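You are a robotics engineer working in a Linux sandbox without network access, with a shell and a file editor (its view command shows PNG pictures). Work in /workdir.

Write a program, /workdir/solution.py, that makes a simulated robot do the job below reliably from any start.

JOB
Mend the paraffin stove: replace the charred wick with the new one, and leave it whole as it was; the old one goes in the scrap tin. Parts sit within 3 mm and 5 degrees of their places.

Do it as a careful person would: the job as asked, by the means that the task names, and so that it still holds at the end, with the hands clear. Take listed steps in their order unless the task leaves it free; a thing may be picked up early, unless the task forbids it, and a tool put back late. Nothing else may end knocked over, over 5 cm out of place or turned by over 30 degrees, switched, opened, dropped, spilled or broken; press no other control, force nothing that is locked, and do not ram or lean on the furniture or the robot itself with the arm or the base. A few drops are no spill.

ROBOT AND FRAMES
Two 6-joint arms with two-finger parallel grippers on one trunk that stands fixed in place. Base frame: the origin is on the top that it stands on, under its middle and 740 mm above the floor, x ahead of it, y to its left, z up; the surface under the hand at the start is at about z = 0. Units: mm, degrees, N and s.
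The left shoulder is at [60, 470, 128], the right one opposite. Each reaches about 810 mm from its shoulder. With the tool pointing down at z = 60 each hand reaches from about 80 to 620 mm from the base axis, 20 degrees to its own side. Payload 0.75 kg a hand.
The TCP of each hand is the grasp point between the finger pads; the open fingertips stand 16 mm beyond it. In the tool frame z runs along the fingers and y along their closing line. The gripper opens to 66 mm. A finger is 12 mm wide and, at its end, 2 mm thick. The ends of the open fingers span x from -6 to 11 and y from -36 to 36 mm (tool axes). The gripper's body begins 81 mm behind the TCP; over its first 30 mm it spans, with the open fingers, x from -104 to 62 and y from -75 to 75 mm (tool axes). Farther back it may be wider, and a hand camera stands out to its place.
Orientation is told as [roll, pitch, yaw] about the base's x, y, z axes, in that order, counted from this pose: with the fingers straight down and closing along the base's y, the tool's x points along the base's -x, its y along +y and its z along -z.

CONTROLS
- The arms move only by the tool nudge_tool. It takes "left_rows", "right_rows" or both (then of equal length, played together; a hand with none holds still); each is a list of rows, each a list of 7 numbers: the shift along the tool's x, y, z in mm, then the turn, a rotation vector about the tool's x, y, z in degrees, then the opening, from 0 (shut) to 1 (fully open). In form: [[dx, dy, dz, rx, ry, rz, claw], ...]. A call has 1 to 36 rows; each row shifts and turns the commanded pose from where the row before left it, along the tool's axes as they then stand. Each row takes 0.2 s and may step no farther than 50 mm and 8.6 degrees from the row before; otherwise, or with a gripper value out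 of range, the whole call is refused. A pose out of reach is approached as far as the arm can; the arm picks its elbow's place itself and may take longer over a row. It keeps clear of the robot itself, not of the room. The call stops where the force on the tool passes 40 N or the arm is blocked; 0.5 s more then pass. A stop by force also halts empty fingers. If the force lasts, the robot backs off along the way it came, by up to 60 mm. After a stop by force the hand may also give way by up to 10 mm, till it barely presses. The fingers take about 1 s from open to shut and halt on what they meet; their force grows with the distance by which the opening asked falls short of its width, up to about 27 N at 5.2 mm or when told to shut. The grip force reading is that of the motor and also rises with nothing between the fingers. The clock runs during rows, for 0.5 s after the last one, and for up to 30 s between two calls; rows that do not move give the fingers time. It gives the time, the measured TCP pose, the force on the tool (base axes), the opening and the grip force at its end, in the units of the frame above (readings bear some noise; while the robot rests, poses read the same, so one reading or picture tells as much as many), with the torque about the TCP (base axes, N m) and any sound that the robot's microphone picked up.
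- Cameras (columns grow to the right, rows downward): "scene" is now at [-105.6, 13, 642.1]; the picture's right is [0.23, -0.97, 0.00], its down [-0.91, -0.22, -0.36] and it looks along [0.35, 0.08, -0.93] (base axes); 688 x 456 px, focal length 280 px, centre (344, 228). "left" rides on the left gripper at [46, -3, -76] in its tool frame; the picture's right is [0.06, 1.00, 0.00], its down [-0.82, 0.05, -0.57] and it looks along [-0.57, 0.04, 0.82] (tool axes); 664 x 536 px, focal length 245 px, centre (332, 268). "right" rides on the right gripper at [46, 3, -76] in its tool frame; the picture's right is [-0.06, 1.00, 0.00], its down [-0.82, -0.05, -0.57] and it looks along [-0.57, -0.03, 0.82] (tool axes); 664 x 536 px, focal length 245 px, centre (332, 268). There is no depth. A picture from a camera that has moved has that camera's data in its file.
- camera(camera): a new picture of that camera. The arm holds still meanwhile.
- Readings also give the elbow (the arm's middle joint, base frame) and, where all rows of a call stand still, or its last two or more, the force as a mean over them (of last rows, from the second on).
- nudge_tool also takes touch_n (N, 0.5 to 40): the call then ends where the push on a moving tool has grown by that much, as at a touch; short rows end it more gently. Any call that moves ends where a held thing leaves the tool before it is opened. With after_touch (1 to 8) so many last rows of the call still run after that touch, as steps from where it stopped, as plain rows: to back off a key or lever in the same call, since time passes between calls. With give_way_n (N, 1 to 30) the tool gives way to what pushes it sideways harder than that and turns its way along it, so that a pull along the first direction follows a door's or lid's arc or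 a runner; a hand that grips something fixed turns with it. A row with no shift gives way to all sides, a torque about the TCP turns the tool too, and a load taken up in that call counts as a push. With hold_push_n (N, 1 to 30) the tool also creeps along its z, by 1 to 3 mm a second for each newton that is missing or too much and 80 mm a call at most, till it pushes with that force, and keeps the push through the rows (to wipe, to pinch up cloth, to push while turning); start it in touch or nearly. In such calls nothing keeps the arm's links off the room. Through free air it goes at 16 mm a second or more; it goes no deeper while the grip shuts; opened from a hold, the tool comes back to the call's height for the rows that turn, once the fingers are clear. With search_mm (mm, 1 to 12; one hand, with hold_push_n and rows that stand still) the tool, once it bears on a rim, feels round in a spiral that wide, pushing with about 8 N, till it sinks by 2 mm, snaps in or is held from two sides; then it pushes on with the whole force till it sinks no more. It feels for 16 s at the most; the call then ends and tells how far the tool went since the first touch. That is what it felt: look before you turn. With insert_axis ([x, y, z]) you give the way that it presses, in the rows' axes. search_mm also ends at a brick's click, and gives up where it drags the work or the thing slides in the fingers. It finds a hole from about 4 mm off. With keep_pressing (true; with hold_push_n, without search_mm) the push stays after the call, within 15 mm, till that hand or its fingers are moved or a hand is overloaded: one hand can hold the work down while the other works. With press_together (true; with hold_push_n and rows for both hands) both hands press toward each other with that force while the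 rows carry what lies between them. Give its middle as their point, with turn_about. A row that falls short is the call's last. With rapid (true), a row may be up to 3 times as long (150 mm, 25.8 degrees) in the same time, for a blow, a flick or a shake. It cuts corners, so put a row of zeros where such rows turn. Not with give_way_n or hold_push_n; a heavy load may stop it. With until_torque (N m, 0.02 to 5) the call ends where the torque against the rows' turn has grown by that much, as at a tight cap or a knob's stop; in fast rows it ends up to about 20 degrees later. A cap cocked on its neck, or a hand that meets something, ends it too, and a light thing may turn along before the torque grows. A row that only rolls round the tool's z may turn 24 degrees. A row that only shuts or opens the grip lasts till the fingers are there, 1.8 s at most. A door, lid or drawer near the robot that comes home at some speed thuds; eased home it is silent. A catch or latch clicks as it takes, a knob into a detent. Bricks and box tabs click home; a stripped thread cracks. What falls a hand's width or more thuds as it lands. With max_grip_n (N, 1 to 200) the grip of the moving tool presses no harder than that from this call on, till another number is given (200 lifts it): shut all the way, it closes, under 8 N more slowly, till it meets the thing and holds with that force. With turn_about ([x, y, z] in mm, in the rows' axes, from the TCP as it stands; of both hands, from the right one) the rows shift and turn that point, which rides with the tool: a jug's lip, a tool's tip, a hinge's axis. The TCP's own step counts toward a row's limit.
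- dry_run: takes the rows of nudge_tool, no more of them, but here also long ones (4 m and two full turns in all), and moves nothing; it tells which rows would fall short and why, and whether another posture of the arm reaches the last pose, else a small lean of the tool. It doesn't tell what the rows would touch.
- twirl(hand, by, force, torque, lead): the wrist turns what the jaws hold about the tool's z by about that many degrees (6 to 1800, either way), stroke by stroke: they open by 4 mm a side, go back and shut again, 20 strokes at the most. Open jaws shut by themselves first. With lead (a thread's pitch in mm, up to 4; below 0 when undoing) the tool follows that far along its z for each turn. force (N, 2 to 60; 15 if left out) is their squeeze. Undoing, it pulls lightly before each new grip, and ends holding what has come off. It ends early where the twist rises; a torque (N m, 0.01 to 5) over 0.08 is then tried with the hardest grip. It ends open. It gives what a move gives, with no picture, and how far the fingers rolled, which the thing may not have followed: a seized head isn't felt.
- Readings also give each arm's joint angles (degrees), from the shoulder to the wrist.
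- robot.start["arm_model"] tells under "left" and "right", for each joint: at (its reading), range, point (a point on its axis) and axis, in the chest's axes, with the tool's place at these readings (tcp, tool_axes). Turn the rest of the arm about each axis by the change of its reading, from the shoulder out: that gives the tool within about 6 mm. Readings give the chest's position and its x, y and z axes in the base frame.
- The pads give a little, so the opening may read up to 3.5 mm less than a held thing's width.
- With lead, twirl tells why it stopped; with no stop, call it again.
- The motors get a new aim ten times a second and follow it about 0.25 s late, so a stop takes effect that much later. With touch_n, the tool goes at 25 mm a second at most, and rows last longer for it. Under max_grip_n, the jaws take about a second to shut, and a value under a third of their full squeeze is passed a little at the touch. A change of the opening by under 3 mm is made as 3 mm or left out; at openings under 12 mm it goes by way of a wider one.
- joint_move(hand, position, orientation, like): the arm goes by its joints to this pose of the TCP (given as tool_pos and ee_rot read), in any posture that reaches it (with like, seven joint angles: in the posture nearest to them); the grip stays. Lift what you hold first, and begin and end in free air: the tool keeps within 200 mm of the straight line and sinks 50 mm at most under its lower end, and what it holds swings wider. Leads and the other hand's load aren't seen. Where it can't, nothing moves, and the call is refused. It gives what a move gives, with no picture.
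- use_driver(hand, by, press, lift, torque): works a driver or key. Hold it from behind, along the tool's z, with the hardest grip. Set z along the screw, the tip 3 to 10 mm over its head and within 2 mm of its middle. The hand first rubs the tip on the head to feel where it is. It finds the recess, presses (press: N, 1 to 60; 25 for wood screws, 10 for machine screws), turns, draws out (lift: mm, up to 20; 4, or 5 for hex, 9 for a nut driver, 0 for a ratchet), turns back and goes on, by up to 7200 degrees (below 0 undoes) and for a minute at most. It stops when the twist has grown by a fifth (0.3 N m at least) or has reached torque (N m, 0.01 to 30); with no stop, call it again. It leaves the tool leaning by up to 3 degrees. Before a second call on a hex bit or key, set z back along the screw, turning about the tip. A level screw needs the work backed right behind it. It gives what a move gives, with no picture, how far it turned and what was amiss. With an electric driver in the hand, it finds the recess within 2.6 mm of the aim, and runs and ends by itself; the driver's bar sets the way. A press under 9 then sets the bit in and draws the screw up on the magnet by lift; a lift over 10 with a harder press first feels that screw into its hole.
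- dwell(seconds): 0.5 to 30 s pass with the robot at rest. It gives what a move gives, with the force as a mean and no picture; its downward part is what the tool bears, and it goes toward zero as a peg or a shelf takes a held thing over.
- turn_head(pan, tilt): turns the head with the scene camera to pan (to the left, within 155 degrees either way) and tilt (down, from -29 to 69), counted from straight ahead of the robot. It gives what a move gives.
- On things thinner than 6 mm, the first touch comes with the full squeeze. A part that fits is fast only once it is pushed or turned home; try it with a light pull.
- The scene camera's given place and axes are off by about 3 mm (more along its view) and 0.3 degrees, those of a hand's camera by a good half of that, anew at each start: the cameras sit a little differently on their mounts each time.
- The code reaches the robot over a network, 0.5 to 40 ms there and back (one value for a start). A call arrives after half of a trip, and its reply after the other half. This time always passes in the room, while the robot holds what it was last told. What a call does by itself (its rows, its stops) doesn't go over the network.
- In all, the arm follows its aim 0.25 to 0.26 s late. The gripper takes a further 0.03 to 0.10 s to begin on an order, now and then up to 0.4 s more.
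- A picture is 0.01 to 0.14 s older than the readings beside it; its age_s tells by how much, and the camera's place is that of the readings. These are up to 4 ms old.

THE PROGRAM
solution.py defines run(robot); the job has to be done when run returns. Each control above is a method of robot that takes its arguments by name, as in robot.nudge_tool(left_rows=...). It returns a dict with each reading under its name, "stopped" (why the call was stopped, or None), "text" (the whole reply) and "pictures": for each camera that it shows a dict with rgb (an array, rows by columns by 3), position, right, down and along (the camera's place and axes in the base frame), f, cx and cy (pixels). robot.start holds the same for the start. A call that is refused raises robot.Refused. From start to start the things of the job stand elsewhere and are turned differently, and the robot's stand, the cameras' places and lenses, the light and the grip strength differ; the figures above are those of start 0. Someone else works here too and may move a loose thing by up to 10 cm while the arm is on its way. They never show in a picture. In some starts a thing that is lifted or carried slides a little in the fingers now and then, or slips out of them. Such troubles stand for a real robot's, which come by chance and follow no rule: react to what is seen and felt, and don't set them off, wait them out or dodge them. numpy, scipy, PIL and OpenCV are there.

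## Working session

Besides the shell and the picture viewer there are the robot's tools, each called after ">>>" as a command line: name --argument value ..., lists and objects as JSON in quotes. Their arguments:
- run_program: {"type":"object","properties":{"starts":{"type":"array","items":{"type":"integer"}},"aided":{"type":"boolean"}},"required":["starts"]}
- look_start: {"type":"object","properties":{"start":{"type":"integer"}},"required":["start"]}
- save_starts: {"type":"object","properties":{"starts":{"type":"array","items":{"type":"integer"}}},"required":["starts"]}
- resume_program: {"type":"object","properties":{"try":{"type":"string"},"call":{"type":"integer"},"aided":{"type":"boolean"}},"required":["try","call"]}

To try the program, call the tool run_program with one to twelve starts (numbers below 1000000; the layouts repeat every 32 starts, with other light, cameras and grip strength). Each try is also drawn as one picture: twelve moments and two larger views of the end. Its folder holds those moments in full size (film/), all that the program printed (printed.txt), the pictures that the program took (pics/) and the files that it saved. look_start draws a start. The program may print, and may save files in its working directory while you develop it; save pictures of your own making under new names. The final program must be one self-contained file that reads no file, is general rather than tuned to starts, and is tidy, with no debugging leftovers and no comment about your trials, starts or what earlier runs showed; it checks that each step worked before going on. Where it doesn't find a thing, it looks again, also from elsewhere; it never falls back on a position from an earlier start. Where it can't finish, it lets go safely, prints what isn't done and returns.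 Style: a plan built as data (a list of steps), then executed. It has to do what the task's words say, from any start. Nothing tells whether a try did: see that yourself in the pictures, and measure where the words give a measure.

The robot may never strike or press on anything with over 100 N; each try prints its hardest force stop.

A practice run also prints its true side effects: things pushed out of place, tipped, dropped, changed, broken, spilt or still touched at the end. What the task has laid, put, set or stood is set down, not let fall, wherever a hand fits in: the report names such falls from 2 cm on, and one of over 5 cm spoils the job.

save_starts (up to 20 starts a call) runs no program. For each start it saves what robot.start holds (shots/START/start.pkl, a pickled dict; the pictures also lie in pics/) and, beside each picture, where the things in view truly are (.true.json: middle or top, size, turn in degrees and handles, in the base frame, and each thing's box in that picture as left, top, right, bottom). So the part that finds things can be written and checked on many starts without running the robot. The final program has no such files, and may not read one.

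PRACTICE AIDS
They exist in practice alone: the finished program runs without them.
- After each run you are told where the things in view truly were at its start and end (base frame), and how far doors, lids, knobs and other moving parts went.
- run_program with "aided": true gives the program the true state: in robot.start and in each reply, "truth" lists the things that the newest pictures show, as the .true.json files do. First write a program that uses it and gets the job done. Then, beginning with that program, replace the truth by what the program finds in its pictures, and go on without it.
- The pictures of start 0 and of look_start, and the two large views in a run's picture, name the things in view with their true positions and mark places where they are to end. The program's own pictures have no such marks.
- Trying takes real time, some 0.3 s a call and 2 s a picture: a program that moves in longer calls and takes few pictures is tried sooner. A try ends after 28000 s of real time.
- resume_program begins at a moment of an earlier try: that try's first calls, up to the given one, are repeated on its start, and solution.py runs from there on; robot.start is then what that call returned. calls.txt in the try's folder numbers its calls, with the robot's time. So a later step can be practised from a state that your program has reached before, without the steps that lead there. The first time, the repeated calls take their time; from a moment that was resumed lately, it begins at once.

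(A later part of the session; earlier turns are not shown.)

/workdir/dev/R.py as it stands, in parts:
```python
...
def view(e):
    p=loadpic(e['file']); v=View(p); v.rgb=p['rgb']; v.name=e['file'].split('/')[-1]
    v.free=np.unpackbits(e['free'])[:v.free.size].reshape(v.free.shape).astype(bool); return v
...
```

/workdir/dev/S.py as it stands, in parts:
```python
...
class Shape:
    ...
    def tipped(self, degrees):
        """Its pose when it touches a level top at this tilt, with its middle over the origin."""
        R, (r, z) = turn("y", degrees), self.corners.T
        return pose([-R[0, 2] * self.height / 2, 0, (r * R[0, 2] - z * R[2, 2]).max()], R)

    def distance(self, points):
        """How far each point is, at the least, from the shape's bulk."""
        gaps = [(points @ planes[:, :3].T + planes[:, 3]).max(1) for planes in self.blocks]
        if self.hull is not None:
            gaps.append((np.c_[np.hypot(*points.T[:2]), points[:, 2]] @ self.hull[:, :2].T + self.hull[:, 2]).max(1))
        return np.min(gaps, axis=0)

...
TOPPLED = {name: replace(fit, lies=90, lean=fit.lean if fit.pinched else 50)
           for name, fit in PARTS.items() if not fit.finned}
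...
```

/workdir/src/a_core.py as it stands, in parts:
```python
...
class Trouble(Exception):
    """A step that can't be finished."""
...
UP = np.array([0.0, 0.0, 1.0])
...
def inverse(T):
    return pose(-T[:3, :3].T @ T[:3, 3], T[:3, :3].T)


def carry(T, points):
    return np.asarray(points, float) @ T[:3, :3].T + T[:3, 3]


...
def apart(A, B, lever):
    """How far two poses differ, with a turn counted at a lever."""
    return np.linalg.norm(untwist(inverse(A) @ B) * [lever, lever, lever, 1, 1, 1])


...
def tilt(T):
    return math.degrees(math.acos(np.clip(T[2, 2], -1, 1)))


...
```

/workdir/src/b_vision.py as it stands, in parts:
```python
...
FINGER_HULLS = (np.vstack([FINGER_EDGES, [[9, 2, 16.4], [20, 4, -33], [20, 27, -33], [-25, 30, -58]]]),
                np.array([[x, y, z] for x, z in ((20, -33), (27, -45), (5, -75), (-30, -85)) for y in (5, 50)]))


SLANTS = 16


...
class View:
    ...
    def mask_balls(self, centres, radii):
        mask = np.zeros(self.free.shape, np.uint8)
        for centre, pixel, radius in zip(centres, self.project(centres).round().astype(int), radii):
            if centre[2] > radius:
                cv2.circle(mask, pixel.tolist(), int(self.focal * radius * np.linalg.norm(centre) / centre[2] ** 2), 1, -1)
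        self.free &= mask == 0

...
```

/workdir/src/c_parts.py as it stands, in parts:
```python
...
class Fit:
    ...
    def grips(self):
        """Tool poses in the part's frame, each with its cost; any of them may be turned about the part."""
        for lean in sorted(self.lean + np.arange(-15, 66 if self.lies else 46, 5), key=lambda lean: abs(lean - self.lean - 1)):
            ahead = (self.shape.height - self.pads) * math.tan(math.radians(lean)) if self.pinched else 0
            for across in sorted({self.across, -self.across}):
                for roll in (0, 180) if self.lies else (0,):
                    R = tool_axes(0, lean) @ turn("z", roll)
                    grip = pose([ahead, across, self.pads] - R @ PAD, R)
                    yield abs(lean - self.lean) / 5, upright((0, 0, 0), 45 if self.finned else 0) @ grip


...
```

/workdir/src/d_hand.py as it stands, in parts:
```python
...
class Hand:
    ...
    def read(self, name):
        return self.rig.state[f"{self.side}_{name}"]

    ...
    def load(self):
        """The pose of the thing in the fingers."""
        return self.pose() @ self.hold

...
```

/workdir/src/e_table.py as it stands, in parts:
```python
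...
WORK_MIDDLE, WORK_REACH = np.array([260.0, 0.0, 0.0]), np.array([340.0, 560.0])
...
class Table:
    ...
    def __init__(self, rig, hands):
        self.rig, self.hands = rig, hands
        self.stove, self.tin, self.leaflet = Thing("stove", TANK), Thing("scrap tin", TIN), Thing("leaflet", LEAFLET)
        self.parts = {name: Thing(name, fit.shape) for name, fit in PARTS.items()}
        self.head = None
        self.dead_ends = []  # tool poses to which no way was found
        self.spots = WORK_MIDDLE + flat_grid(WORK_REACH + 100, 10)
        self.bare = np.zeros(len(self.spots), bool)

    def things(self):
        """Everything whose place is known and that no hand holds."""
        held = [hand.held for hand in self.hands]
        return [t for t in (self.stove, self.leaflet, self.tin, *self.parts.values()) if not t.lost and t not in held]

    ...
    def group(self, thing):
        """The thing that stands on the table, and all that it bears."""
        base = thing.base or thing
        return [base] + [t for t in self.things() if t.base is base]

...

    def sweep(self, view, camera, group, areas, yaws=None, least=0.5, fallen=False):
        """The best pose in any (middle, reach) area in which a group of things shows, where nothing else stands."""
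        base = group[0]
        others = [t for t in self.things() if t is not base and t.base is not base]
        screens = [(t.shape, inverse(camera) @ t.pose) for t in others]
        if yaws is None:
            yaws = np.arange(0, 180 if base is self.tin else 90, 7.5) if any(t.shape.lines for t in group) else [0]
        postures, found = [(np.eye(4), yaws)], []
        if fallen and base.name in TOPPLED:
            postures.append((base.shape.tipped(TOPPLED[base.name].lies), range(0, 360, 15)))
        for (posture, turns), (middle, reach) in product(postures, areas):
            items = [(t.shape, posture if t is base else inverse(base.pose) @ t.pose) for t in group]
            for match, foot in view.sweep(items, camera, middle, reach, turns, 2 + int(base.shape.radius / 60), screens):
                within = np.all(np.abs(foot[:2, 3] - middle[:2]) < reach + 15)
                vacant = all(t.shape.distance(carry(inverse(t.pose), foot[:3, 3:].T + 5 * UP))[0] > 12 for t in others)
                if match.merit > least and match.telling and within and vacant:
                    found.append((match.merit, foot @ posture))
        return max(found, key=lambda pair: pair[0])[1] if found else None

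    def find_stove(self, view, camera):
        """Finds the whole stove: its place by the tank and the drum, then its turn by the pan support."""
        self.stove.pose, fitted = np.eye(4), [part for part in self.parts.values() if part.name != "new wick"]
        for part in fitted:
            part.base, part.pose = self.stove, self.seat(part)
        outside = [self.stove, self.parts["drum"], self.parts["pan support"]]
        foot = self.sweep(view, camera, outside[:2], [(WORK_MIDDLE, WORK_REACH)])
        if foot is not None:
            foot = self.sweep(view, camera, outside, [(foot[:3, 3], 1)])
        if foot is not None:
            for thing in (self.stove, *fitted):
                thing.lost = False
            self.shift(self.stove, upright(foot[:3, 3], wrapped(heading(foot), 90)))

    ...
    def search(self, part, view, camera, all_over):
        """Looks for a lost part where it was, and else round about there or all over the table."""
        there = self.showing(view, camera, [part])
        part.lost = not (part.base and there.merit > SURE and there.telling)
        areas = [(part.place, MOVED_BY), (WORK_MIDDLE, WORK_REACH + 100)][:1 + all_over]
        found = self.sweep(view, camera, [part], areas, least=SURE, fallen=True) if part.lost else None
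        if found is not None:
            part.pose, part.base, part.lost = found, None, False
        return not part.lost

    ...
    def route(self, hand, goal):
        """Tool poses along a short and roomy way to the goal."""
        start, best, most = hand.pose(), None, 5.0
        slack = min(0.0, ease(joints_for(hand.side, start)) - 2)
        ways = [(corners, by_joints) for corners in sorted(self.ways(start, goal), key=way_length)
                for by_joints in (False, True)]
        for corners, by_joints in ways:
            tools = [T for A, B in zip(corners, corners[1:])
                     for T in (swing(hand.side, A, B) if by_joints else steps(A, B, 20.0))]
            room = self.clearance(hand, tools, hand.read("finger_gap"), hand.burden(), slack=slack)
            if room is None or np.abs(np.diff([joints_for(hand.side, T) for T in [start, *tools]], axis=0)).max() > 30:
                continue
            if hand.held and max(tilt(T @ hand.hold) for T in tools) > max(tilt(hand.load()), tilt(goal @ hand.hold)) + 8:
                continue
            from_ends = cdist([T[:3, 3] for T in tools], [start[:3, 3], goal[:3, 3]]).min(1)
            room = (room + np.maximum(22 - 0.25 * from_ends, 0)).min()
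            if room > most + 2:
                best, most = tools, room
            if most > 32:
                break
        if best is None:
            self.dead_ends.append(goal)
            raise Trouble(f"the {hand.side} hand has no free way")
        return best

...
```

```bash
cd /workdir && cat src/d_hand.py
```

```text
# ---------------------------------------------------------------- one hand

SLACK = np.array([0.16, 0.23, 0.25, 0.1, 0.15, 0.1])  # by how much a joint's command must lead it
STRAIN = np.array([0, 0.0019, 0, 0, 0, 0])  # the shoulder's added slack and sag, per mm of the arm's overhang
PATIENCE = 12.0  # how far the arm may fall behind its aim before it counts as held up
BEARING = 9.0  # an upward force that the joints' friction doesn't feign
DRIFT = spread(0.5, 1.5)  # the part of the readings' error that changes with posture


class Hand:
    """An arm and its camera. Poses are true ones, in the base frame, unless they are called readings.

    The readings' error is estimated by a Kalman filter over six joint offsets, a shift of the whole arm
    and a twist that drifts with posture. The joints' friction acts as slack, which each move takes up.
    """

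    def __init__(self, rig, side, picture):
        self.rig, self.side = rig, side
        self.claw, self.held, self.hold = 1.0, None, None
        self.aim, self.play = self.joints(), np.zeros(6)
        self.error, self.last_look = np.zeros(15), self.aim
        self.doubt = np.diag(np.r_[1.0, 0.6, 0.8, 1.5, 2.0, 2.0, 3.0, 3.0, 3.0, np.sqrt(DRIFT.diagonal())] ** 2)
        self.mount = inverse(self.reading()) @ camera_pose(picture)

    # -- where it is

    def read(self, name):
        return self.rig.state[f"{self.side}_{name}"]

    def reading(self):
        turned = Rotation.from_euler("xyz", self.read("ee_rot"), degrees=True).as_matrix()
        return pose(self.read("tool_pos"), turned @ FINGERS_DOWN)

    def joints(self):
        return joints_for(self.side, self.reading())

    def error_map(self, q):
        return np.c_[joint_twists(self.side, q), np.eye(6)[:, 3:], np.eye(6)]

    def pose_at(self, q):
        return nudged(forward(self.side, q), self.error_map(q) @ self.error)

    def pose(self):
        return self.pose_at(self.joints())

    def joints_to(self, goal):
        q = joints_for(self.side, goal)
        for _ in range(2):
            q = joints_for(self.side, nudged(goal, -self.error_map(q) @ self.error))
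        return q

    def load(self):
        """The pose of the thing in the fingers."""
        return self.pose() @ self.hold

    def grips(self, part):
        return abs(self.read("finger_gap") - part.fit.width) < 5

    def burden(self):
        return self.held and (self.held.shape, self.hold)

    def bulk(self):
        balls = [*arm_balls(self.side, self.joints(), self.read("finger_gap"))]
        if self.held:
            balls.append(moved_balls(self.load(), self.held.shape.bulk() + [0, 0, 0, 10]))
        return np.vstack(balls)

    # -- seeing

    def calibrate(self, picture):
        """Finds where the camera sits on the hand, from the edges of the fingers."""
        lines = []
        for side in (-1, 1):
            corners = (FINGER_EDGES + [0, self.read("finger_gap") / 2, 0]) * [1, side, 1]
            lines += [(a, b, self.mount[:3, 3] - a) for a, b in zip(corners, corners[1:])]
        found = View(picture).match([(Shape(lines=lines), inverse(self.mount))], spread(0.15, (1.3, 1.3, 2.3)))
        if found.score > 0.6:
            self.mount = self.mount @ inverse(found.motion)
        return found.score > 0.6

    def look(self):
        view = View(self.rig.picture(self.side))
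        view.mask_fingers(self.mount, self.read("finger_gap"))
        self.let_drift(np.abs(self.joints() - self.last_look).max())
        self.last_look = self.joints()
        return view

    def let_drift(self, degrees):
        keep = np.r_[np.ones(9), np.full(6, math.exp(-0.03 - degrees / 40))]
        self.error *= keep
        self.doubt *= np.outer(keep, keep)
        self.doubt[9:, 9:] += DRIFT * (1 - keep[-1] ** 2)

    def in_camera(self, things):
        back = inverse(self.pose() @ self.mount)
        return [(t.shape, inverse(self.mount) @ self.hold if t is self.held else back @ t.pose) for t in things]

    def find(self, view, things, others, looseness, pivot=(0, 0, 0), least=0.33):
        """Matches things that stand together; corrects them, within their looseness, and the hand."""
        tool = self.pose()
        camera = tool @ self.mount
        by_hand = -into_camera(camera, tool[:3, 3]) @ self.error_map(self.joints())
        by_thing = into_camera(camera, carry(things[0].pose, pivot))
        prior = by_hand @ self.doubt @ by_hand.T + by_thing @ looseness @ by_thing.T
        found = view.match(self.in_camera(things), prior, self.in_camera(t for t in others if t not in things))
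        if found.merit < least:
            return False
        gain = self.doubt @ by_hand.T @ np.linalg.inv(prior)
        self.error += gain @ untwist(found.motion)
        self.doubt -= gain @ (prior - found.covariance) @ gain.T
        if looseness.any():
            motion = self.pose() @ self.mount @ found.motion @ inverse(camera)
            for thing in things:
                thing.pose = motion @ thing.pose
        return True

    def showing(self, view, thing, T, others, looseness):
        """How well a thing shows near this pose, and its pose in the camera's frame."""
        camera = self.pose() @ self.mount
        by_thing = into_camera(camera, T[:3, 3])
        found = view.match([(thing.shape, inverse(camera) @ T)], by_thing @ looseness @ by_thing.T,
                           self.in_camera(t for t in others if t is not thing))
        return found.score - 0.003 * found.surprise, found.motion @ inverse(camera) @ T

    def sees(self, view, thing, others):
        return self.showing(view, thing, thing.pose, others, spread(1, 1.2))[0] > 0.58

    def other_lie(self, view, part, others):
        """The pose of a toppled part if its outline, or the holes at one end, show that it lies another way."""
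        middle, best, most = carry(part.pose, part.shape.height / 2 * UP), None, 0.0
        for a in range(0, 360, 20):
            turned = upright(middle, a) @ pose(-middle) @ part.pose
            score, seen = self.showing(view, part, turned, others, spread((2, 2, 10), (6, 6, 3)))
            likeness = score + 0.08 * (a == 0)
            if part.fit.holes:
                likeness += min(8 * view.speckle(part.shape, seen, part.fit.holes), 0.4) - max(score - 0.7, 0)
            if score > 0.6 and likeness > most:
                best, most = self.pose() @ self.mount @ seen if a else None, likeness
        return best

    def find_load(self, view, others):
        """Matches the thing in the fingers, where it may have slid or swung, and corrects how it is held."""
        by_thing, others = into_camera(self.mount, PAD), self.in_camera(t for t in others if t is not self.held)

        def match(swing, looseness):
            T = inverse(self.mount) @ pose(PAD, turn("y", swing)) @ pose(-PAD) @ self.hold
            found = view.match([(self.held.shape, T)], by_thing @ looseness @ by_thing.T, others)
            return found.merit - 0.003 * abs(swing), self.mount @ found.motion @ T

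        merit, hold = match(0, spread(1.5, 1.5))
        if merit < 0.55:
            merit, hold = max((match(swing, spread(6, 6)) for swing in range(-45, 46, 15)), key=lambda pair: pair[0])
        if merit >= 0.4:
            self.hold = hold
        return merit >= 0.4

    def learn_load(self, seen):
        """Takes in where another camera has seen the thing in the fingers."""
        tool, true = self.pose(), seen @ inverse(self.hold)
        self.error[9:] += np.r_[rotvec(true[:3, :3] @ tool[:3, :3].T), true[:3, 3] - tool[:3, 3]]

    # -- moving

    def strain(self):
        T, elbow, wrist = linkage(self.side, self.aim)
        return STRAIN * np.linalg.norm((0.4 * elbow + 0.45 * wrist + 0.15 * T[:3, 3] - shoulder(self.side))[:2])

    def command(self):
        """The pose that has to be asked for, to get to the aim; `play` is the slack's share that is taken up."""
        return forward(self.side, self.aim + self.play * (SLACK + self.strain()) - self.strain())

    def anchor(self):
        """In free air: takes the place that the arm has come to as its aim."""
        q = self.joints()
        self.aim, self.play = q, np.clip(self.play + (self.aim - q) / (SLACK + self.strain()), -1, 1)

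    def run(self, path, pace=25.0, rest=0, take_up=1.0, **options):
        """Moves the aim through these joint angles, at up to `pace` mm a row."""
        rows = []
        for q in path:
            here = self.command()
            self.play = take_up * np.where(np.abs(q - self.aim) > 0.03, np.sign(q - self.aim), self.play)
            self.aim = np.array(q, float)
            step = untwist(inverse(here) @ self.command())
            count = max(1, math.ceil(max(np.linalg.norm(step[3:]) / pace, math.degrees(np.linalg.norm(step[:3])) / 6)))
            for i in range(count):
                shift = Rotation.from_rotvec(-step[:3] * i / count).apply(step[3:] / count)
                rows.append([*shift.tolist(), *np.degrees(step[:3] / count).tolist(), self.claw])
        rows += [[0.0] * 6 + [self.claw]] * rest
        for i in range(0, len(rows), 36):
            stopped = self.rig.call("nudge_tool", **{f"{self.side}_rows": rows[i:i + 36]}, **options)["stopped"]
            if stopped:
                self.anchor()
                self.rig.knocks += "left the tool" not in stopped
                raise Trouble(f"the {self.side} hand was stopped: {stopped}")

    def relax(self):
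        """Stops pressing on whatever it touches."""
        self.run([self.joints()], pace=8.0, take_up=0.0)
        if apart(self.pose(), self.pose_at(self.aim), 0) > PATIENCE:
            self.anchor()

    def follow(self, tools, pace=25.0):
        """Through free air, along these poses."""
        self.anchor()
        self.run([self.joints_to(T) for T in tools], pace)

    def glide(self, goal, pace=15.0):
        self.follow(steps(self.pose(), goal, 20.0), pace)

    def big_joint_step(self, q, point, shift):
        """The change of the three big joints that shifts a point of the tool's frame."""
        twists = joint_twists(self.side, q)[:, :3].T
        rates = twists[:, 3:] + np.cross(twists[:, :3], forward(self.side, q)[:3, :3] @ point)
        return np.r_[np.linalg.solve(rates.T, shift), 0, 0, 0]

    def above(self, goal, point, height):
        """The pose from which the big joints alone lower a point of the tool's frame to its goal."""
        q = self.joints_to(goal)
        T = self.pose_at(q + self.big_joint_step(q, point, height * UP))
        return nudged(T, np.r_[0, 0, 0, carry(goal, point) + height * UP - carry(T, point)])

    def trim(self, point, goal, tolerance=0.45, tries=6):
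        """Brings a point of the tool's frame to a goal by the big joints, as the wrist moves in jerks."""
        for attempt in range(tries):
            self.anchor()
            miss = goal - carry(self.pose(), point)
            if np.linalg.norm(miss * [1, 1, 0.25]) < tolerance * (1 + 0.15 * attempt):
                break
            self.run([self.aim + self.big_joint_step(self.aim, point, miss)], pace=8.0)

    def settle(self, goal, point, tolerance=0.45):
        """Comes to a pose in free air: first in its turn, then exactly with one point."""
        for _ in range(3):
            if np.abs(self.joints_to(goal) - self.joints())[3:].max() < 0.7:
                break
            self.glide(goal)
        self.trim(point, carry(goal, point), tolerance)

    def advance(self, point, goal, step, patience, shift):
        """Takes a point of the tool's frame up or down to a goal, steering at each step; False if held up."""
        way, behind = math.copysign(1, goal[2] - carry(self.pose(), point)[2]), 0.0
        while True:
            miss = goal - carry(self.pose(), point)
            if way * miss[2] < 0.8:
                return True
            if behind > patience or (way < 0 and behind > 4 and self.read("contact_force")[2] > BEARING):
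                return False
            onward = min(step, max(way * miss[2], 1.5), patience + 1 - behind)
            shift(np.r_[0.7 * np.clip(miss[:2], -2, 2) * (np.linalg.norm(miss[:2]) > 0.7), way * onward])
            gained = max(way * (miss - goal + carry(self.pose(), point))[2], 0)
            behind = max(behind + onward - gained, 0) * (0.5 if gained > 0.6 * onward else 1)

    def creep(self, point, goal, step):
        """A short, exact descent by the big joints alone."""
        def shift(by):
            self.run([self.aim + self.big_joint_step(self.aim, point, by)], pace=8.0)

        self.anchor()
        return carry(self.pose(), point)[2] < goal[2] or self.advance(point, goal, step, PATIENCE, shift)

    def slide(self, point, height, step=10.0, patience=PATIENCE):
        """Straight up or down without turning, as a guided part has to go."""
        def shift(by):
            aimed = self.pose_at(self.aim)
            self.run([self.joints_to(T) for T in steps(aimed, pose(by) @ aimed, 4.0)], pace=5.0)

        return self.advance(point, np.r_[carry(self.pose(), point)[:2], height], step, patience, shift)

    def shake(self):
        """A small, dying shake about the aim, which frees a part that binds."""
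        middle, swing = self.aim, np.array([0.25, -0.45, 0.35, 0.3, 0.3, 0.2])
        self.run([middle + size * swing for size in (1, -1, 0.7, -0.7, 0.4, -0.4, 0)], pace=4.0)

    def set_gap(self, gap, **options):
        self.claw = float(np.clip(gap / FULL_GAP, 0, 1))
        self.run([], rest=3, **options)
```

```bash
cd /workdir && cat src/f_job.py
```

```text
# ---------------------------------------------------------------- the job

@dataclass(frozen=True)
class Step:
    part: str
    target: str  # "table", "scrap tin" or "stove"
    side: str  # the hand that is tried first


def make_plan():
    stripped = [("pan support", "right"), ("drum", "left"), ("flame spreader", "right"),
                ("outer flame tube", "right"), ("inner flame tube", "right"), ("collar", "right")]
    return [*(Step(part, "table", side) for part, side in stripped),
            Step("charred wick", "scrap tin", "right"),
            Step("new wick", "stove", "left"),
            *(Step(part, "stove", side) for part, side in reversed(stripped))]


@dataclass
class Move:
    """One way to carry a part to a place."""
    cost: float
    hand: Hand
    grip: np.ndarray  # the tool's pose in the part's frame
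    base: Thing  # the stove, the tin, or None for the table
    spot: np.ndarray  # the part's pose on that base

    @property
    def goal(self):
        return self.base.pose @ self.spot if self.base else self.spot


TRIES, KNOCKS = 10, 3  # after so many of either, a step is given up
HOVER = 14.0  # the room under a part that is carried over something
TIN_FLOOR = 4.0
HOME = np.array([250.0, 420.0, 350.0])
EXACT = np.zeros((6, 6))
LYING = spread((2, 2, 10), (6, 6, 1))  # how loosely a part that has fallen over is known


def misfit(T, goal):
    """How far a part is from a pose: sideways, upward, and in tilt."""
    off = inverse(goal) @ T
    return math.hypot(*off[:2, 3]), off[2, 3], tilt(off)


class Job:
    def __init__(self, robot):
        self.rig = Rig(robot)
        self.hands = {side: Hand(self.rig, side, robot.start["pictures"][side]) for side in SIDES}
        self.table = Table(self.rig, list(self.hands.values()))
        self.mishaps = []  # tool poses at which something went wrong

    def other(self, hand):
        return next(other for other in self.hands.values() if other is not hand)

    def holder(self, part):
        return next((hand for hand in self.hands.values() if hand.held is part), None)

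    # -- the steps

    def prepare(self):
        """Finds everything, and lets each hand learn its own errors from a safe distance."""
        for hand in self.hands.values():
            hand.calibrate(self.rig.robot.start["pictures"][hand.side])
        if self.table.find_all():
            for hand in self.hands.values():
                self.rest(hand)
            missing = [thing.name for thing in self.table.find_all() if thing is not self.table.leaflet]
            if missing:
                raise Trouble("can't find the " + " or the ".join(missing))
        for hand in sorted(self.hands.values(), key=lambda hand: hand.side):
            self.rest(self.other(hand))
            for back, height, lean in ((220, 340, 35), (130, 310, 22)):
                self.travel(hand, self.lookout(hand, self.table.stove.place, back, height, lean))
                self.sight(hand, self.table.stove, tries=2)

    def perform(self, step):
        part, troubles, knocks = self.table.parts[step.part], 0, self.rig.knocks
        for _ in range(TRIES):
            if self.rig.knocks - knocks >= KNOCKS:
                break
            try:
                if troubles:
                    self.recover(part, thorough=troubles > 1)
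                self.table.refresh()
                if part.lost:
                    self.search(part)
                if not self.done(step):
                    move = self.choose(part, step)
                    if not move.hand.held:
                        self.take(move.hand, part, move.grip)
                    (self.fit if move.base is self.table.stove else self.set_down)(move.hand, part, move)
                if self.done(step):
                    return
            except Trouble as trouble:
                print(f"{part.name}: {trouble}")
                self.mishaps += [hand.pose() for hand in self.hands.values()]
                troubles += 1
        raise Trouble(f"the {part.name} doesn't get to the {step.target}")

    def done(self, step):
        part = self.table.parts[step.part]
        if part.lost or self.holder(part) or (part.base.name if part.base else "table") != step.target:
            return False
        if step.target == "stove":
            return self.seated(part)
        return step.target == "scrap tin" or tilt(part.pose) < 10

    def seated(self, part):
        sideways, height, slant = misfit(part.pose, self.table.seat(part))
        return sideways < 2.3 and abs(height) < 2 and slant < 3

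    def recover(self, part, thorough):
        """Backs off after any trouble."""
        for hand in self.hands.values():
            if self.resting(hand) and not hand.held:
                continue
            hand.relax()
            hand.run([], rest=4)
            if hand.held and not hand.grips(hand.held):
                self.follow_fall(hand)
            if not hand.held:
                hand.set_gap(max(part.fit.opening, hand.read("finger_gap")))
            self.get_clear(hand)
        for hand in self.hands.values():
            if thorough or not hand.held:
                self.rest(hand)

    def follow_fall(self, hand):
        """Notes that a part has slipped out of the fingers, and looks for it under them."""
        part = hand.held
        print(f"the {part.name} has slipped out")
        part.pose, part.lost, hand.held = hand.load(), True, None
        hand.set_gap(part.fit.opening)
        self.find_fallen(hand, part, hand.look())

    def find_fallen(self, hand, part, view):
        """Looks for a lost part on whatever lies under the place where it last was."""
        stove, tin, last = self.table.stove, self.table.tin, part.pose
        below = last[:3, 3] * [1, 1, 0]
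        landings = [(None, below, standing(8, 10))]
        if np.linalg.norm(below - tin.place) < 40:
            landings = [(tin, below + TIN_FLOOR * UP, standing(8, 10))]
        if np.linalg.norm(below - stove.place) < 25:
            landings = [(stove, stove.place + height * UP, spread(5, (3, 3, 8)))
                        for height in (part.fit.seat, part.fit.mouth, self.table.top(stove, part))]
        for base, foot, looseness in landings:
            part.base, part.pose = base, upright(foot, heading(last))
            if hand.find(view, [part], self.table.near(foot), looseness, least=0.55):
                part.lost = False
                return True
        part.base, part.pose = landings[0][0], upright(landings[0][1], heading(last))
        return False

    def search(self, part):
        """Looks for a lost part with the head, and then with each hand from above."""
        table = self.table
        if any(table.search(part, *table.look(head), all_over=True) for head in HEAD_POSES):
            return
        for hand in self.hands.values():
            post = self.lookout(hand, part.place * [1, 1, 0], 110, 290, 15)
            room = table.clearance(hand, [post], FULL_GAP)
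            if room is not None and room[0] > 15:
                self.travel(hand, post)
                view = hand.look()
                found = (self.find_fallen(hand, part, view)
                         or table.search(part, view, hand.pose() @ hand.mount, all_over=False))
                self.rest(hand)
                if found:
                    return
        raise Trouble("it is nowhere to be seen")

    def finish(self):
        """Puts down whatever is still held, and takes the hands away."""
        for hand in self.hands.values():
            for action in (self.park_load, self.shed_load, self.rest):
                try:
                    action(hand)
                except Trouble as trouble:
                    print(f"while leaving off: {trouble}")

    def park_load(self, hand):
        if hand.held:
            self.recover(hand.held, thorough=False)
        if hand.held:
            self.perform(Step(hand.held.name, "table", hand.side))

    def shed_load(self, hand):
        """Lowers a part till something bears it, wherever that is, and lets go."""
        if hand.held:
            hand.slide(hand.hold[:3, 3], -15, step=5)
            self.let_go(hand, None)

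    # -- choosing

    def choose(self, part, step):
        """The best way to bring the part to its target, or else to a spot from which that can be done."""
        stove, tin, holder = self.table.stove, self.table.tin, self.holder(part)
        hands = [holder] if holder else sorted(self.hands.values(), key=lambda hand: hand.side != step.side)
        if step.target != "table" and not part.toppled:
            base, height = (stove, part.fit.seat) if step.target == "stove" else (tin, TIN_FLOOR)
            for hand in hands:
                self.rest(self.other(hand))
                move = self.best_move(hand, part, base, pose(height * UP))
                if move:
                    return move
        for slant in sorted({part.fit.released, part.fit.lies}):
            for hand in hands:
                self.rest(self.other(hand))
                best = None
                for cost, spot in self.table.parking(part, self.working_room(), step.side):
                    if best and cost + (5 if part.toppled else 0.5) > best.cost:
                        break
                    best = self.best_move(hand, part, None, pose(spot), slant, cost, best)
                if best:
                    return best
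        raise Trouble("no hand can get at it")

    def best_move(self, hand, part, base, spot, slant=0.0, cost=0.0, best=None):
        """The handiest grip for both ends of a move; on the stove, a part is given its old turn if it can be."""
        fit = part.fit
        goal = base.pose @ spot if base else spot
        turns, tipped = {a: upright((0, 0, 0), a) for a in range(0, 360, 15)}, part.shape.tipped(slant)
        square = [a for a in turns if a % 90 == 0 or not fit.finned]
        keeps_turn = base is self.table.stove and part.name != "new wick"
        for grip_cost, grip in [(0, inverse(hand.hold))] if hand.held else fit.grips():
            if best and cost + grip_cost >= best.cost:
                break
            takes = {0: 0} if hand.held else {a: self.awkwardness(hand, part, part.base, part.pose, turns[a] @ grip)
                                              for a in ([0] if part.toppled else square)}
            if min(takes.values()) == math.inf:
                continue
            puts = {b: self.awkwardness(hand, part, base, goal @ turns[b] @ tipped, grip)
                    for b in (square if base else turns)}
            total, a, b = min((cost + grip_cost + takes[a] + puts[b] + 3 * (keeps_turn and a != b), a, b)
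                              for a in takes for b in puts)
            if total < (best.cost if best else math.inf):
                best = Move(total, hand, turns[a] @ grip, base, spot @ turns[(b - a) % 360] @ tipped)
        return best

    def awkwardness(self, hand, part, base, place, grip):
        """What it costs to hold a part by this grip, from its place up to where it is clear of its base."""
        lift = max(self.table.top(base, part) + HOVER - place[2, 3], 45)
        tools = [raised(place, height) @ grip for height in (0, lift / 2, lift + 5)]
        joints = [joints_for(hand.side, T) for T in tools]
        spare = min(map(ease, joints))
        if spare < 3 or np.abs(joints[0][[3, 5]]).max() > (165 if part.toppled else 140):
            return math.inf
        ignore = [part, *(self.table.group(base) if base else ())]
        room = self.table.clearance(hand, tools, part.fit.opening, ignore=ignore).min()
        if room < 6:
            return math.inf
        mishaps = sum(apart(T, tools[1], 200) < 70 for T in self.mishaps)
        mishaps += 4 * sum(apart(T, tools[2], 200) < 70 for T in self.table.dead_ends)
        return np.abs(joints[0][[3, 5]]).sum() / 70 + max(30 - room, 0) / 5 + max(15 - spare, 0) / 4 + mishaps

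    def working_room(self):
        """The bulk of the arms at their lowest work, which parked parts must leave free."""
        table, balls = self.table, []
        wick = table.parts["new wick"]
        for side, thing, height in (("left", table.stove, 110), ("right", table.stove, 110),
                                    ("right", table.tin, 40), ("left", wick, 40)):
            if thing.base is None:
                tool = pose(thing.place + height * UP, tool_axes(bearing(side, thing.place), 30))
                balls += arm_balls(side, joints_for(side, tool), FULL_GAP)
        return np.vstack(balls)

    # -- getting about

    def travel(self, hand, goal):
        if apart(hand.pose(), goal, 60) > 3:
            hand.follow(self.table.route(hand, goal))

    @staticmethod
    def resting(hand):
        return np.linalg.norm(hand.pose()[:3, 3] - HOME * [1, SIDES[hand.side], 1]) < 30

    def rest(self, hand):
        """Takes a hand out of the other's way, and out of the head camera's."""
        if not self.resting(hand):
            place, lean = HOME * [1, SIDES[hand.side], 1], 180 - tilt(hand.pose()) if hand.held else 25
            self.travel(hand, pose(place, tool_axes(bearing(hand.side, place), lean)))

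    def get_clear(self, hand, least=0):
        """Lifts the fingers, or what they hold, straight up till they are clear of everything."""
        start, rooms = hand.pose(), {}
        for lift in range(least, 200, 3):
            room = self.table.clearance(hand, [raised(start, lift)], hand.read("finger_gap"), hand.burden())
            rooms[lift] = math.inf if room is None else room[0]
            if rooms[lift] >= HOVER - 2:
                break
        for _ in range(3):
            if hand.slide(PAD, carry(start, PAD)[2] + max(rooms, key=rooms.get)):
                return
            hand.shake()
        raise Trouble(f"the {hand.side} hand doesn't come free")

    @staticmethod
    def lookout(hand, place, back, height, lean, aside=0):
        azimuth = bearing(hand.side, place) + aside
        return pose(place + turn("z", azimuth) @ [-back, 0, height], tool_axes(azimuth, lean))

    # -- seeing

    def sight(self, hand, thing, view=None, looseness=EXACT, tries=1):
        """Finds the group that a thing belongs to, in the hand's camera."""
        for attempt in range(tries):
            others = self.table.near(thing.place) + [h.held for h in self.hands.values() if h.held]
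            if hand.find(view or hand.look(), self.table.group(thing), others, looseness):
                return
            if attempt + 1 < tries:
                self.table.refresh()
        raise Trouble(f"the {hand.side} hand doesn't see the {thing.name}")

    def sight_part(self, hand, part, looseness):
        """Finds a part that is to be taken, with what it sits on."""
        view, others = hand.look(), self.table.near(part.place)
        lie = hand.other_lie(view, part, others) if part.toppled else None
        if lie is not None:
            part.pose = lie
            raise Trouble("it lies another way than it seemed to")
        if part.base:
            self.sight(hand, part, view, looseness)
        found = part.base or hand.find(view, self.table.group(part), others, looseness)
        if not (found and hand.sees(view, part, others)):
            part.lost = True
            raise Trouble("it isn't in its place")

    def sight_load(self, hand, base):
        """Finds the part in the fingers, and the stove or tin under it."""
        part, hold, view = hand.held, hand.hold, hand.look()
        others = self.table.near(hand.load()[:3, 3])
        if not hand.find_load(view, others):
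            raise Trouble("it can't be made out in the fingers")
        if tilt(inverse(hold) @ hand.hold) > 15:
            raise Trouble("it has swung in the fingers")
        if base is self.table.tin:
            self.sight(hand, base, view, standing(4))
        elif base and not part.fit.pinched:
            self.sight(hand, base, view)
        elif base:
            watcher, part.pose = self.other(hand), hand.load()
            view = watcher.look()
            self.sight(watcher, base, view)
            if not watcher.find(view, [part], others, spread(1.5, 4), pivot=part.fit.pads * UP):
                raise Trouble("the other hand doesn't see it")
            hand.learn_load(part.pose)

    def post_watcher(self, hand):
        """Sets a hand where its camera sees the foot of what the other one fits."""
        posts = [self.lookout(hand, self.table.stove.place, back, height, 48, aside)
                 for aside in (0, 15, -15, 30, -30) for back in (140, 120) for height in (170, 200)]
        rooms = [self.table.clearance(hand, [post], FULL_GAP, slack=5) for post in posts]
        hand.set_gap(FULL_GAP)
        self.travel(hand, posts[np.argmax([-99 if room is None else min(room[0], 30) for room in rooms])])
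        self.sight(hand, self.table.stove)

    # -- handling

    def take(self, hand, part, grip):
        fit = part.fit
        looseness = EXACT if part.base is self.table.stove else LYING if part.toppled else standing(4)
        over = carry(part.pose, part.shape.bulk()[:, :3])[:, 2].max() - carry(part.pose @ grip, PAD)[2] + 20
        before = raised(grip, 28 if part.toppled and fit.pinched else 0)  # a finger has to go in through the lid
        hand.claw = fit.opening / FULL_GAP
        self.travel(hand, raised(part.pose @ before, over + 15))
        self.sight_part(hand, part, looseness)
        hand.settle(hand.above(part.pose @ before, PAD, over - 4), PAD, 1.0)
        self.sight_part(hand, part, looseness / 9)
        if not hand.creep(PAD, carry(part.pose @ before, PAD), step=10):
            raise Trouble("the fingers are held up on their way down")
        self.sight(hand, part, looseness=looseness / 9)
        hand.trim(PAD, carry(part.pose @ grip, PAD), 0.7)
        hand.set_gap(0, max_grip_n=fit.force)
        if not hand.grips(part):
            raise Trouble("the fingers have missed it")
        hand.held, hand.hold, part.base = part, inverse(hand.pose()) @ part.pose, None
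        self.lift(hand)

    def lift(self, hand):
        """Lifts a part clear; if it drags another one along, both go back onto the stove."""
        part, height = hand.held, carry(hand.pose(), PAD)[2]
        inside = [t for t in self.table.near(part.place) if t.name == part.fit.drags
                  and np.linalg.norm(t.place - part.place) < 10]
        self.get_clear(hand, 50 if part.toppled else 20)
        self.sight_load(hand, None)
        self.get_clear(hand)
        if not all(hand.sees(hand.look(), t, [part, *self.table.near(t.place)]) for t in inside):
            for _ in range(2):
                hand.slide(PAD, height + 1, step=6)
                hand.shake()
            self.let_go(hand, self.table.stove)
            self.inspect(hand, part)
            raise Trouble(f"the {part.fit.drags} comes along with it")

    def let_go(self, hand, base):
        part, opening = hand.held, hand.held.fit.opening
        hand.relax()
        part.pose, part.base, hand.held = hand.load(), base, None
        hand.set_gap(opening)
        self.get_clear(hand)

    def set_down(self, hand, part, move):
        """Stands the part on the table or in the tin."""
        self.travel(hand, raised(move.goal, self.table.top(move.base, part) + 30) @ inverse(hand.hold))
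        self.sight_load(hand, move.base)
        if not move.base and self.table.refresh():
            raise Trouble("its spot has to be chosen anew")
        foot = hand.hold[:3, 3]
        hand.settle(hand.above(move.goal @ inverse(hand.hold), foot, 16), foot, 2.0)
        if hand.creep(foot, move.goal[:3, 3] + 2 * UP, step=4):
            hand.slide(foot, -15, step=2.5, patience=3.5)
        if not -12 < hand.load()[2, 3] - move.goal[2, 3] < 7:
            raise Trouble("it doesn't come to rest where it should")
        self.let_go(hand, move.base)
        if not part.toppled:
            part.pose = upright([*part.place[:2], TIN_FLOOR if move.base else 0], heading(part.pose))
        if not hand.find(hand.look(), [part], self.table.near(part.place), LYING if part.toppled else standing(3)):
            part.lost = True
            raise Trouble("it isn't where it was set down")

    def fit(self, hand, part, move):
        """Lowers the part onto its seat on the stove."""
        fit, stove = part.fit, self.table.stove

        def at(height):
            return raised(move.goal, height - fit.seat) @ inverse(hand.hold)

        top = self.table.top(stove, part)
        self.travel(hand, at(top + HOVER + 6))
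        if fit.pinched:
            self.post_watcher(self.other(hand))
        self.sight_load(hand, stove)
        if top > fit.mouth + 20:
            hand.settle(at(top + HOVER - 4), hand.hold[:3, 3], 1.5)
            hand.glide(at(fit.mouth + 22))
            self.sight_load(hand, stove)
        for _ in range(4):
            if self.line_up(hand, move, at(fit.mouth - 2)) and self.push_home(hand, move):
                break
            hand.relax()
            hand.slide(hand.hold[:3, 3], fit.mouth + 7)
            self.sight_load(hand, stove)
        else:
            raise Trouble("it doesn't go onto its seat")
        self.let_go(hand, stove)
        self.inspect(hand, part)

    def line_up(self, hand, move, entered):
        """Brings the part upright and just over the mouth of its seat; False if it doesn't come to rest there."""
        foot = hand.hold[:3, 3]
        hand.settle(hand.above(entered, foot, 7), foot)
        for _ in range(4):
            self.sight_load(hand, move.base)
            sideways, _, slant = misfit(hand.load(), move.goal)
            if sideways < 0.6:
                return slant < 3
            hand.trim(hand.hold[:3, 3], move.goal[:3, 3] + (hand.held.fit.mouth + 5 - hand.held.fit.seat) * UP)
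        return sideways < 1.2 and slant < 3

    def push_home(self, hand, move):
        """Through the mouth, and down onto the middle of the seat; False if it isn't then seen to sit there."""
        fit, foot, seat = hand.held.fit, hand.hold[:3, 3], move.goal[:3, 3]
        if not hand.creep(foot, seat + max(fit.mouth - 8 - fit.seat, 3) * UP, step=3):
            return False
        for _ in range(3):
            if hand.load()[2, 3] < fit.seat + 6 or hand.slide(foot, fit.seat + 5):
                break
            hand.shake()
        else:
            return False
        self.sight_load(hand, move.base)
        for _ in range(3):
            if misfit(hand.load(), move.goal)[0] > 0.9:
                hand.trim(hand.hold[:3, 3], seat + 3 * UP, tolerance=0.6, tries=3)
            hand.creep(hand.hold[:3, 3], seat, step=2)
            self.sight_load(hand, move.base)
            sideways, height, _ = misfit(hand.load(), move.goal)
            if sideways < 1.3 and height < 2:
                return True
        return sideways < 2 and height < 2.5

    def inspect(self, hand, part):
        """Measures how a part sits on the stove, now that it is let go."""
        view, seat = hand.look(), upright(self.table.seat(part)[:3, 3], heading(part.pose))
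        rest = [t for t in self.table.group(part) if t is not part]
        part.pose = seat
        hand.find(view, rest, [part], EXACT)
        if not hand.find(view, [part], rest, spread(2, 2)):
            raise Trouble("it isn't seen on its seat")
        if self.seated(part):
            part.pose = upright([*(seat[:2, 3] + part.place[:2]) / 2, seat[2, 3]], heading(part.pose))


def run(robot):
    job, plan = Job(robot), make_plan()
    try:
        job.prepare()
        while plan:
            job.perform(plan[0])
            print(f"{plan[0].part}: at the {plan.pop(0).target}")
    except Trouble as trouble:
        print(f"stopped: {trouble}")
        print("not done: " + "; ".join(f"{step.part} to the {step.target}" for step in plan))
    job.finish()
```

```bash
cd /workdir && cat dev/t25.py && cat dev/mk.sh && cat dev/x0.py && cat dev/x5.py && ls runs | tail -30 && df -h /workdir | tail -1
```

```text
"""merits of true and false matches in the head's search"""
from R import *
import time
NAME={'WICK':'new wick','CHARRED':'charred wick','COLLAR':'collar','INNER':'inner flame tube','OUTER':'outer flame tube','SPREADER':'flame spreader','DRUM':'drum','SUPPORT':'pan support'}
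for run,which in [a.split(':') for a in sys.argv[1:]]:
    log=loadlog(run); groups={}
    for e in log:
        if e['pic'] and e['pic'][1]=='scene': groups.setdefault(e['pic'][0],[]).append(e)
    ks=[k for k,g in groups.items() if g[0]['items'][0][0]=='TANK']
    for w in which.split(','):
        k=ks[int(float(w)*(len(ks)-1))]; g=groups[k]; v=view(g[0]); cam=camera_pose(loadpic(g[0]['file'])); t=Table(None,[])
        by={'TANK':t.stove,'TIN':t.tin,'LEAFLET':t.leaflet,**{a:t.parts[b] for a,b in NAME.items()}}
        for e in g:
            for i,(n,T) in enumerate(e['items']):
                by[n].pose=cam@T; by[n].lost=False; by[n].base=by[e['items'][0][0]] if i else None
        for name,p in t.parts.items():
            keep=p.pose,p.base,p.lost; on=not p.lost and p.base is None
            if not p.lost and not on: continue
            p.pose=upright(p.place+[40,30,0]) if on else upright((300,-100,0)); p.base=None; p.lost=True
            rec=[]; sw=View.sweep
            def spy(s,items,*a,**k):
                r=sw(s,items,*a,**k); rec.extend((m,f,tilt(items[0][1])>30) for m,f in r); return r
            View.sweep=spy; t0=time.time(); ok=t.search(p,v,cam,True); View.sweep=sw
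            others=[o for o in t.things() if o is not p]
            rec=[(m,f,l) for m,f,l in rec if m.telling and all(o.shape.distance(carry(inverse(o.pose),f[:3,3:].T+5*UP))[0]>12 for o in others)]
            def best(c):
                r=[(round(m.merit,2),f[:2,3].round().tolist()) for m,f,l in rec if c(f,l)]; r=max(r) if r else (0,''); return f'{r[0]:.2f} {r[1]}'
            true=lambda f,l: on and not l and np.linalg.norm(f[:2,3]-keep[0][:2,3])<12
            print(run[:3],k,f'{name:17}','ON ' if on else 'off','OK ' if (ok and on and np.linalg.norm(p.place-keep[0][:3,3])<12) or (not ok and not on) else 'BAD','true',best(true)[:4],'false standing',best(lambda f,l:not l and not true(f,l)),'lying',best(lambda f,l:l),f'{time.time()-t0:.0f}s',flush=True)
            p.pose,p.base,p.lost=keep
#!/bin/bash
# usage: mk.sh [experiment.py] ; builds solution.py (with hooks) and dev/S.py (library only)
cd /workdir
cat src/*.py > dev/S.py
cat src/*.py $1 dev/hooks.py > solution.py
python3 -c "import ast;ast.parse(open('solution.py').read())"


# ---- experiment: tip parts over on purpose and let the program right them
CYCLES = {'drum': 4}
def _topple(job, name, side, rng):
    part = job.table.parts[name]; step = Step(name, 'table', side)
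    for k in range(3):
        try:
            job.perform(step)
            move = job.choose(part, step); hand = move.hand; job.take(hand, part, move.grip); break
        except Trouble as t:
            print('harness take:', t); job.recover(part, False)
    spots = [s for _, s in zip(range(5), (s for c, s in job.table.parking(part, job.working_room(), side)))]
    if name == 'drum': spots = [np.array([rng.uniform(300, 400), rng.uniform(-330, -230), 0]) for _ in range(20)]
    for k in range(6000):
        ang = 140 - k / 200 if name == 'flame spreader' else 82 - k / 300 if name == 'drum' else 80
        G = raised(upright(spots[rng.integers(len(spots))], rng.uniform(0, 360)) @ part.shape.tipped(ang) @ upright((0, 0, 0), rng.uniform(0, 360)), rng.uniform(10, 25 + k / 100)) @ inverse(hand.hold)
        room = job.table.clearance(hand, [G, raised(G, 50)], 66, hand.burden(), slack=8)
        if room is None or room.min() < 12: continue
        try: job.travel(hand, raised(G, 50)); hand.glide(G); break
        except Trouble as t: print('harness', t)
    hand.set_gap(66 if name != 'drum' else 45); hand.run([], rest=8)
    if name == 'drum': G = G @ pose((0, 0, -50)); hand.glide(G); hand.set_gap(66)
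    hand.glide(raised(G, 50))
    print('harness: dropped', name, round(ang), hand.load()[:3, 3].round())
    job.recover(part, False)
    job.perform(step)
    print('harness: stands', name, part.place.round(), 'true', _T.get({'collar': 'wick collar', 'drum': 'stove drum'}.get(name, name)))
def run(robot):
    job, plan = Job(robot), make_plan()
    rng = np.random.default_rng(int(abs(robot.start['left_tool_pos'][0]) * 10))
    try:
        job.prepare()
        for step in [plan[0], Step('drum', 'table', 'right')]:
            job.perform(step)
            for _ in range(CYCLES.get(step.part, 0)):
                try: _topple(job, step.part, step.side, rng)
                except Trouble as t:
                    print('harness: FAILED', t); job.finish(); break
    except Trouble as trouble:
        print(f"stopped: {trouble}")
    job.finish()
029_start23581
029_start6154
030_start30014
030_start31039
030_start32064
030_start33089
030_start34114
030_start35139
030_start36164
030_start37189
030_start38214
030_start39239
030_start40264
030_start41289
031_start4
032_start4
032_start9
033_start33089
034_start33089
035_start14
035_start4
035_start9
036_start14
036_start20
036_start6
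037_start14
037_start6
038_start6
039_start28
039_start6
/dev/vda        252G  3.9G   78G   5% /
```

```bash
cd /workdir && python3 - <<'E'
import re
p='src/e_table.py'; s=open(p).read()
s=s.replace('''        self.dead_ends = []  # tool poses to which no way was found
''','''        self.dead_ends = []  # tool poses to which no way was found
        self.mirages = []  # parts, each with a pose at which a close look didn't find it
''')
old=s[s.index("    def sweep(self, view, camera, group, areas"):s.index("    def find_stove")]
new='''    def sweep(self, view, camera, group, areas, yaws=None, least=0.5, fallen=False):
        """The best pose in any (middle, reach) area in which a group of things shows, where nothing else stands.

        A standing tube can have the outline of a lying one, and is then taken to stand.
        """
        base = group[0]
        others = [t for t in self.things() if t is not base and t.base is not base]
        screens = [(t.shape, inverse(camera) @ t.pose) for t in others]
        if yaws is None:
            yaws = np.arange(0, 180 if base is self.tin else 90, 7.5) if any(t.shape.lines for t in group) else [0]
        postures, found = [(np.eye(4), yaws)], []
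        if fallen and base.name in TOPPLED:
            postures.append((base.shape.tipped(TOPPLED[base.name].lies), range(0, 360, 15)))
        for (posture, turns), (middle, reach) in product(postures, areas):
            items = [(t.shape, posture if t is base else inverse(base.pose) @ t.pose) for t in group]
            grain = 2 + int(base.shape.radius / 60)
            for match, foot in view.sweep(items, camera, middle, reach, turns, grain, screens):
                within = np.all(np.abs(foot[:2, 3] - middle[:2]) < reach + 15)
                vacant = all(t.shape.distance(carry(inverse(t.pose), foot[:3, 3:].T + 5 * UP))[0] > 12 for t in others)
                if match.merit > least and match.telling and within and vacant:
                    refuted = sum(t is base and apart(T, foot @ posture, 20) < 15 for t, T in self.mirages)
                    found.append(((-refuted, -tilt(posture), match.merit), foot @ posture))
        return max(found, key=lambda pair: pair[0])[1] if found else None

'''
s=s.replace(old,new)
s=s.replace("(WORK_MIDDLE, WORK_REACH + 100)][:1 + all_over]","(WORK_MIDDLE, WORK_REACH + 30)][:1 + all_over]")
open(p,'w').write(s)
p='src/f_job.py'; s=open(p).read()
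s=s.replace('''            part.lost = True
            raise Trouble("it isn't in its place")''','''            part.lost = True
            self.table.mirages.append((part, part.pose))
            raise Trouble("it isn't in its place")''')
open(p,'w').write(s)
E
grep -n "def sight_part" -A 16 src/f_job.py; bash dev/mk.sh dev/x0.py; ls runs | grep -E "^(030|033|039)"; awk 'length>120{print FILENAME": "FNR": "length}' src/*.py
```

```text
318:    def sight_part(self, hand, part, looseness):
319-        """Finds a part that is to be taken, with what it sits on."""
320-        view, others = hand.look(), self.table.near(part.place)
321-        lie = hand.other_lie(view, part, others) if part.toppled else None
322-        if lie is not None:
323-            part.pose = lie
324-            raise Trouble("it lies another way than it seemed to")
325-        if part.base:
326-            self.sight(hand, part, view, looseness)
327-        found = part.base or hand.find(view, self.table.group(part), others, looseness)
328-        if not (found and hand.sees(view, part, others)):
329-            part.lost = True
330-            self.table.mirages.append((part, part.pose))
331-            raise Trouble("it isn't in its place")
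332-
333-    def sight_load(self, hand, base):
334-        """Finds the part in the fingers, and the stove or tin under it."""
030_start30014
030_start31039
030_start32064
030_start33089
030_start34114
030_start35139
030_start36164
030_start37189
030_start38214
030_start39239
030_start40264
030_start41289
033_start33089
039_start28
039_start6
src/b_vision.py: 180: 123
src/c_parts.py: 69: 127
src/e_table.py: 195: 122
```

```bash
cd /workdir && python3 - <<'E'
p='src/b_vision.py'; s=open(p).read()
s=s.replace('''                cv2.circle(mask, pixel.tolist(), int(self.focal * radius * np.linalg.norm(centre) / centre[2] ** 2), 1, -1)
''','''                size = self.focal * radius * np.linalg.norm(centre) / centre[2] ** 2
                cv2.circle(mask, pixel.tolist(), int(size), 1, -1)
''')
s=s.replace('''(5, -75), (-30, -85)) for y in (5, 50)]))


SLANTS = 16
''','''(5, -75), (-30, -85)) for y in (5, 50)]))
SLANTS = 16  # how many directions of an edge are told apart
''')
open(p,'w').write(s)
p='src/c_parts.py'; s=open(p).read()
s=s.replace('''        for lean in sorted(self.lean + np.arange(-15, 66 if self.lies else 46, 5), key=lambda lean: abs(lean - self.lean - 1)):
''','''        leans = self.lean + np.arange(-15, 66 if self.lies else 46, 5)
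        for lean in sorted(leans, key=lambda lean: abs(lean - self.lean - 1)):
''')
open(p,'w').write(s)
p='src/e_table.py'; s=open(p).read()
s=s.replace('''            if hand.held and max(tilt(T @ hand.hold) for T in tools) > max(tilt(hand.load()), tilt(goal @ hand.hold)) + 8:
                continue
''','''            tilts = [tilt(T @ hand.hold) if hand.held else 0 for T in [start, *tools]]
            if max(tilts) > max(tilts[0], tilts[-1]) + 8:
                continue
''')
open(p,'w').write(s)
p='src/a_core.py'; s=open(p).read()
s=s.replace('''FINGERS_DOWN



# The robot's bulk''','''FINGERS_DOWN


# The robot's bulk''')
open(p,'w').write(s)
E
bash dev/mk.sh dev/x0.py; awk 'length>120{print FILENAME": "FNR": "length}' src/*.py; cd dev && timeout 550 python3 t25.py 033_start33089:0.5 039_start6:0.3,0.6 030_start30014:0.5
```

```text
033 196 new wick          ON  OK  true 0.66 false standing 0.29 [286.0, 363.0] lying 0.53 [153.0, 239.0] 6s
033 196 inner flame tube  off OK  true 0.00 false standing 0.42 [418.0, -93.0] lying 0.47 [414.0, -4.0] 6s
033 196 outer flame tube  ON  OK  true 0.64 false standing 0.44 [0.0, -3.0] lying 0.00  6s
033 196 flame spreader    ON  OK  true 0.85 false standing 0.44 [414.0, -180.0] lying 0.45 [330.0, -84.0] 8s
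033 196 drum              ON  OK  true 0.66 false standing 0.33 [391.0, 584.0] lying 0.82 [502.0, 511.0] 8s
033 196 pan support       ON  OK  true 0.70 false standing 0.37 [479.0, -140.0] lying 0.00  3s
039 179 new wick          ON  OK  true 0.76 false standing 0.00  lying 0.43 [127.0, 314.0] 6s
039 179 charred wick      off OK  true 0.00 false standing 0.38 [333.0, -31.0] lying 0.54 [463.0, -21.0] 7s
039 179 inner flame tube  off OK  true 0.00 false standing 0.40 [335.0, -16.0] lying 0.00  6s
039 179 flame spreader    off OK  true 0.00 false standing 0.40 [453.0, 7.0] lying 0.00  8s
039 179 drum              ON  OK  true 0.79 false standing 0.41 [273.0, -46.0] lying 0.75 [259.0, -4.0] 9s
039 179 pan support       ON  BAD true 0.00 false standing 0.30 [411.0, 8.0] lying 0.00  3s
039 321 new wick          ON  OK  true 0.76 false standing 0.00  lying 0.42 [128.0, 316.0] 7s
039 321 charred wick      off OK  true 0.00 false standing 0.31 [188.0, -248.0] lying 0.00  7s
039 321 inner flame tube  off OK  true 0.00 false standing 0.41 [334.0, -15.0] lying 0.41 [194.0, -277.0] 6s
039 321 flame spreader    off OK  true 0.00 false standing 0.48 [208.0, -251.0] lying 0.00  8s
039 321 drum              off BAD true 0.00 false standing 0.30 [267.0, -27.0] lying 0.70 [264.0, -292.0] 9s
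039 321 pan support       ON  OK  true 0.73 false standing 0.36 [384.0, -47.0] lying 0.00  4sTraceback (most recent call last):
  File "/workdir/dev/t25.py", line 6, in <module>
    log=loadlog(run); groups={}
  File "/workdir/dev/R.py", line 16, in loadlog
    for e in log: e['file']=fs[int(np.argmin(abs(sums-e['sum'])))][:-4]
                                   ~~~~~~~~~^^^^^^^^^^^^^^^^^^^^
    return _wrapfunc(a, 'argmin', axis=axis, out=out, **kwds)
    return bound(*args, **kwds)
ValueError: attempt to get argmin of an empty sequence
```

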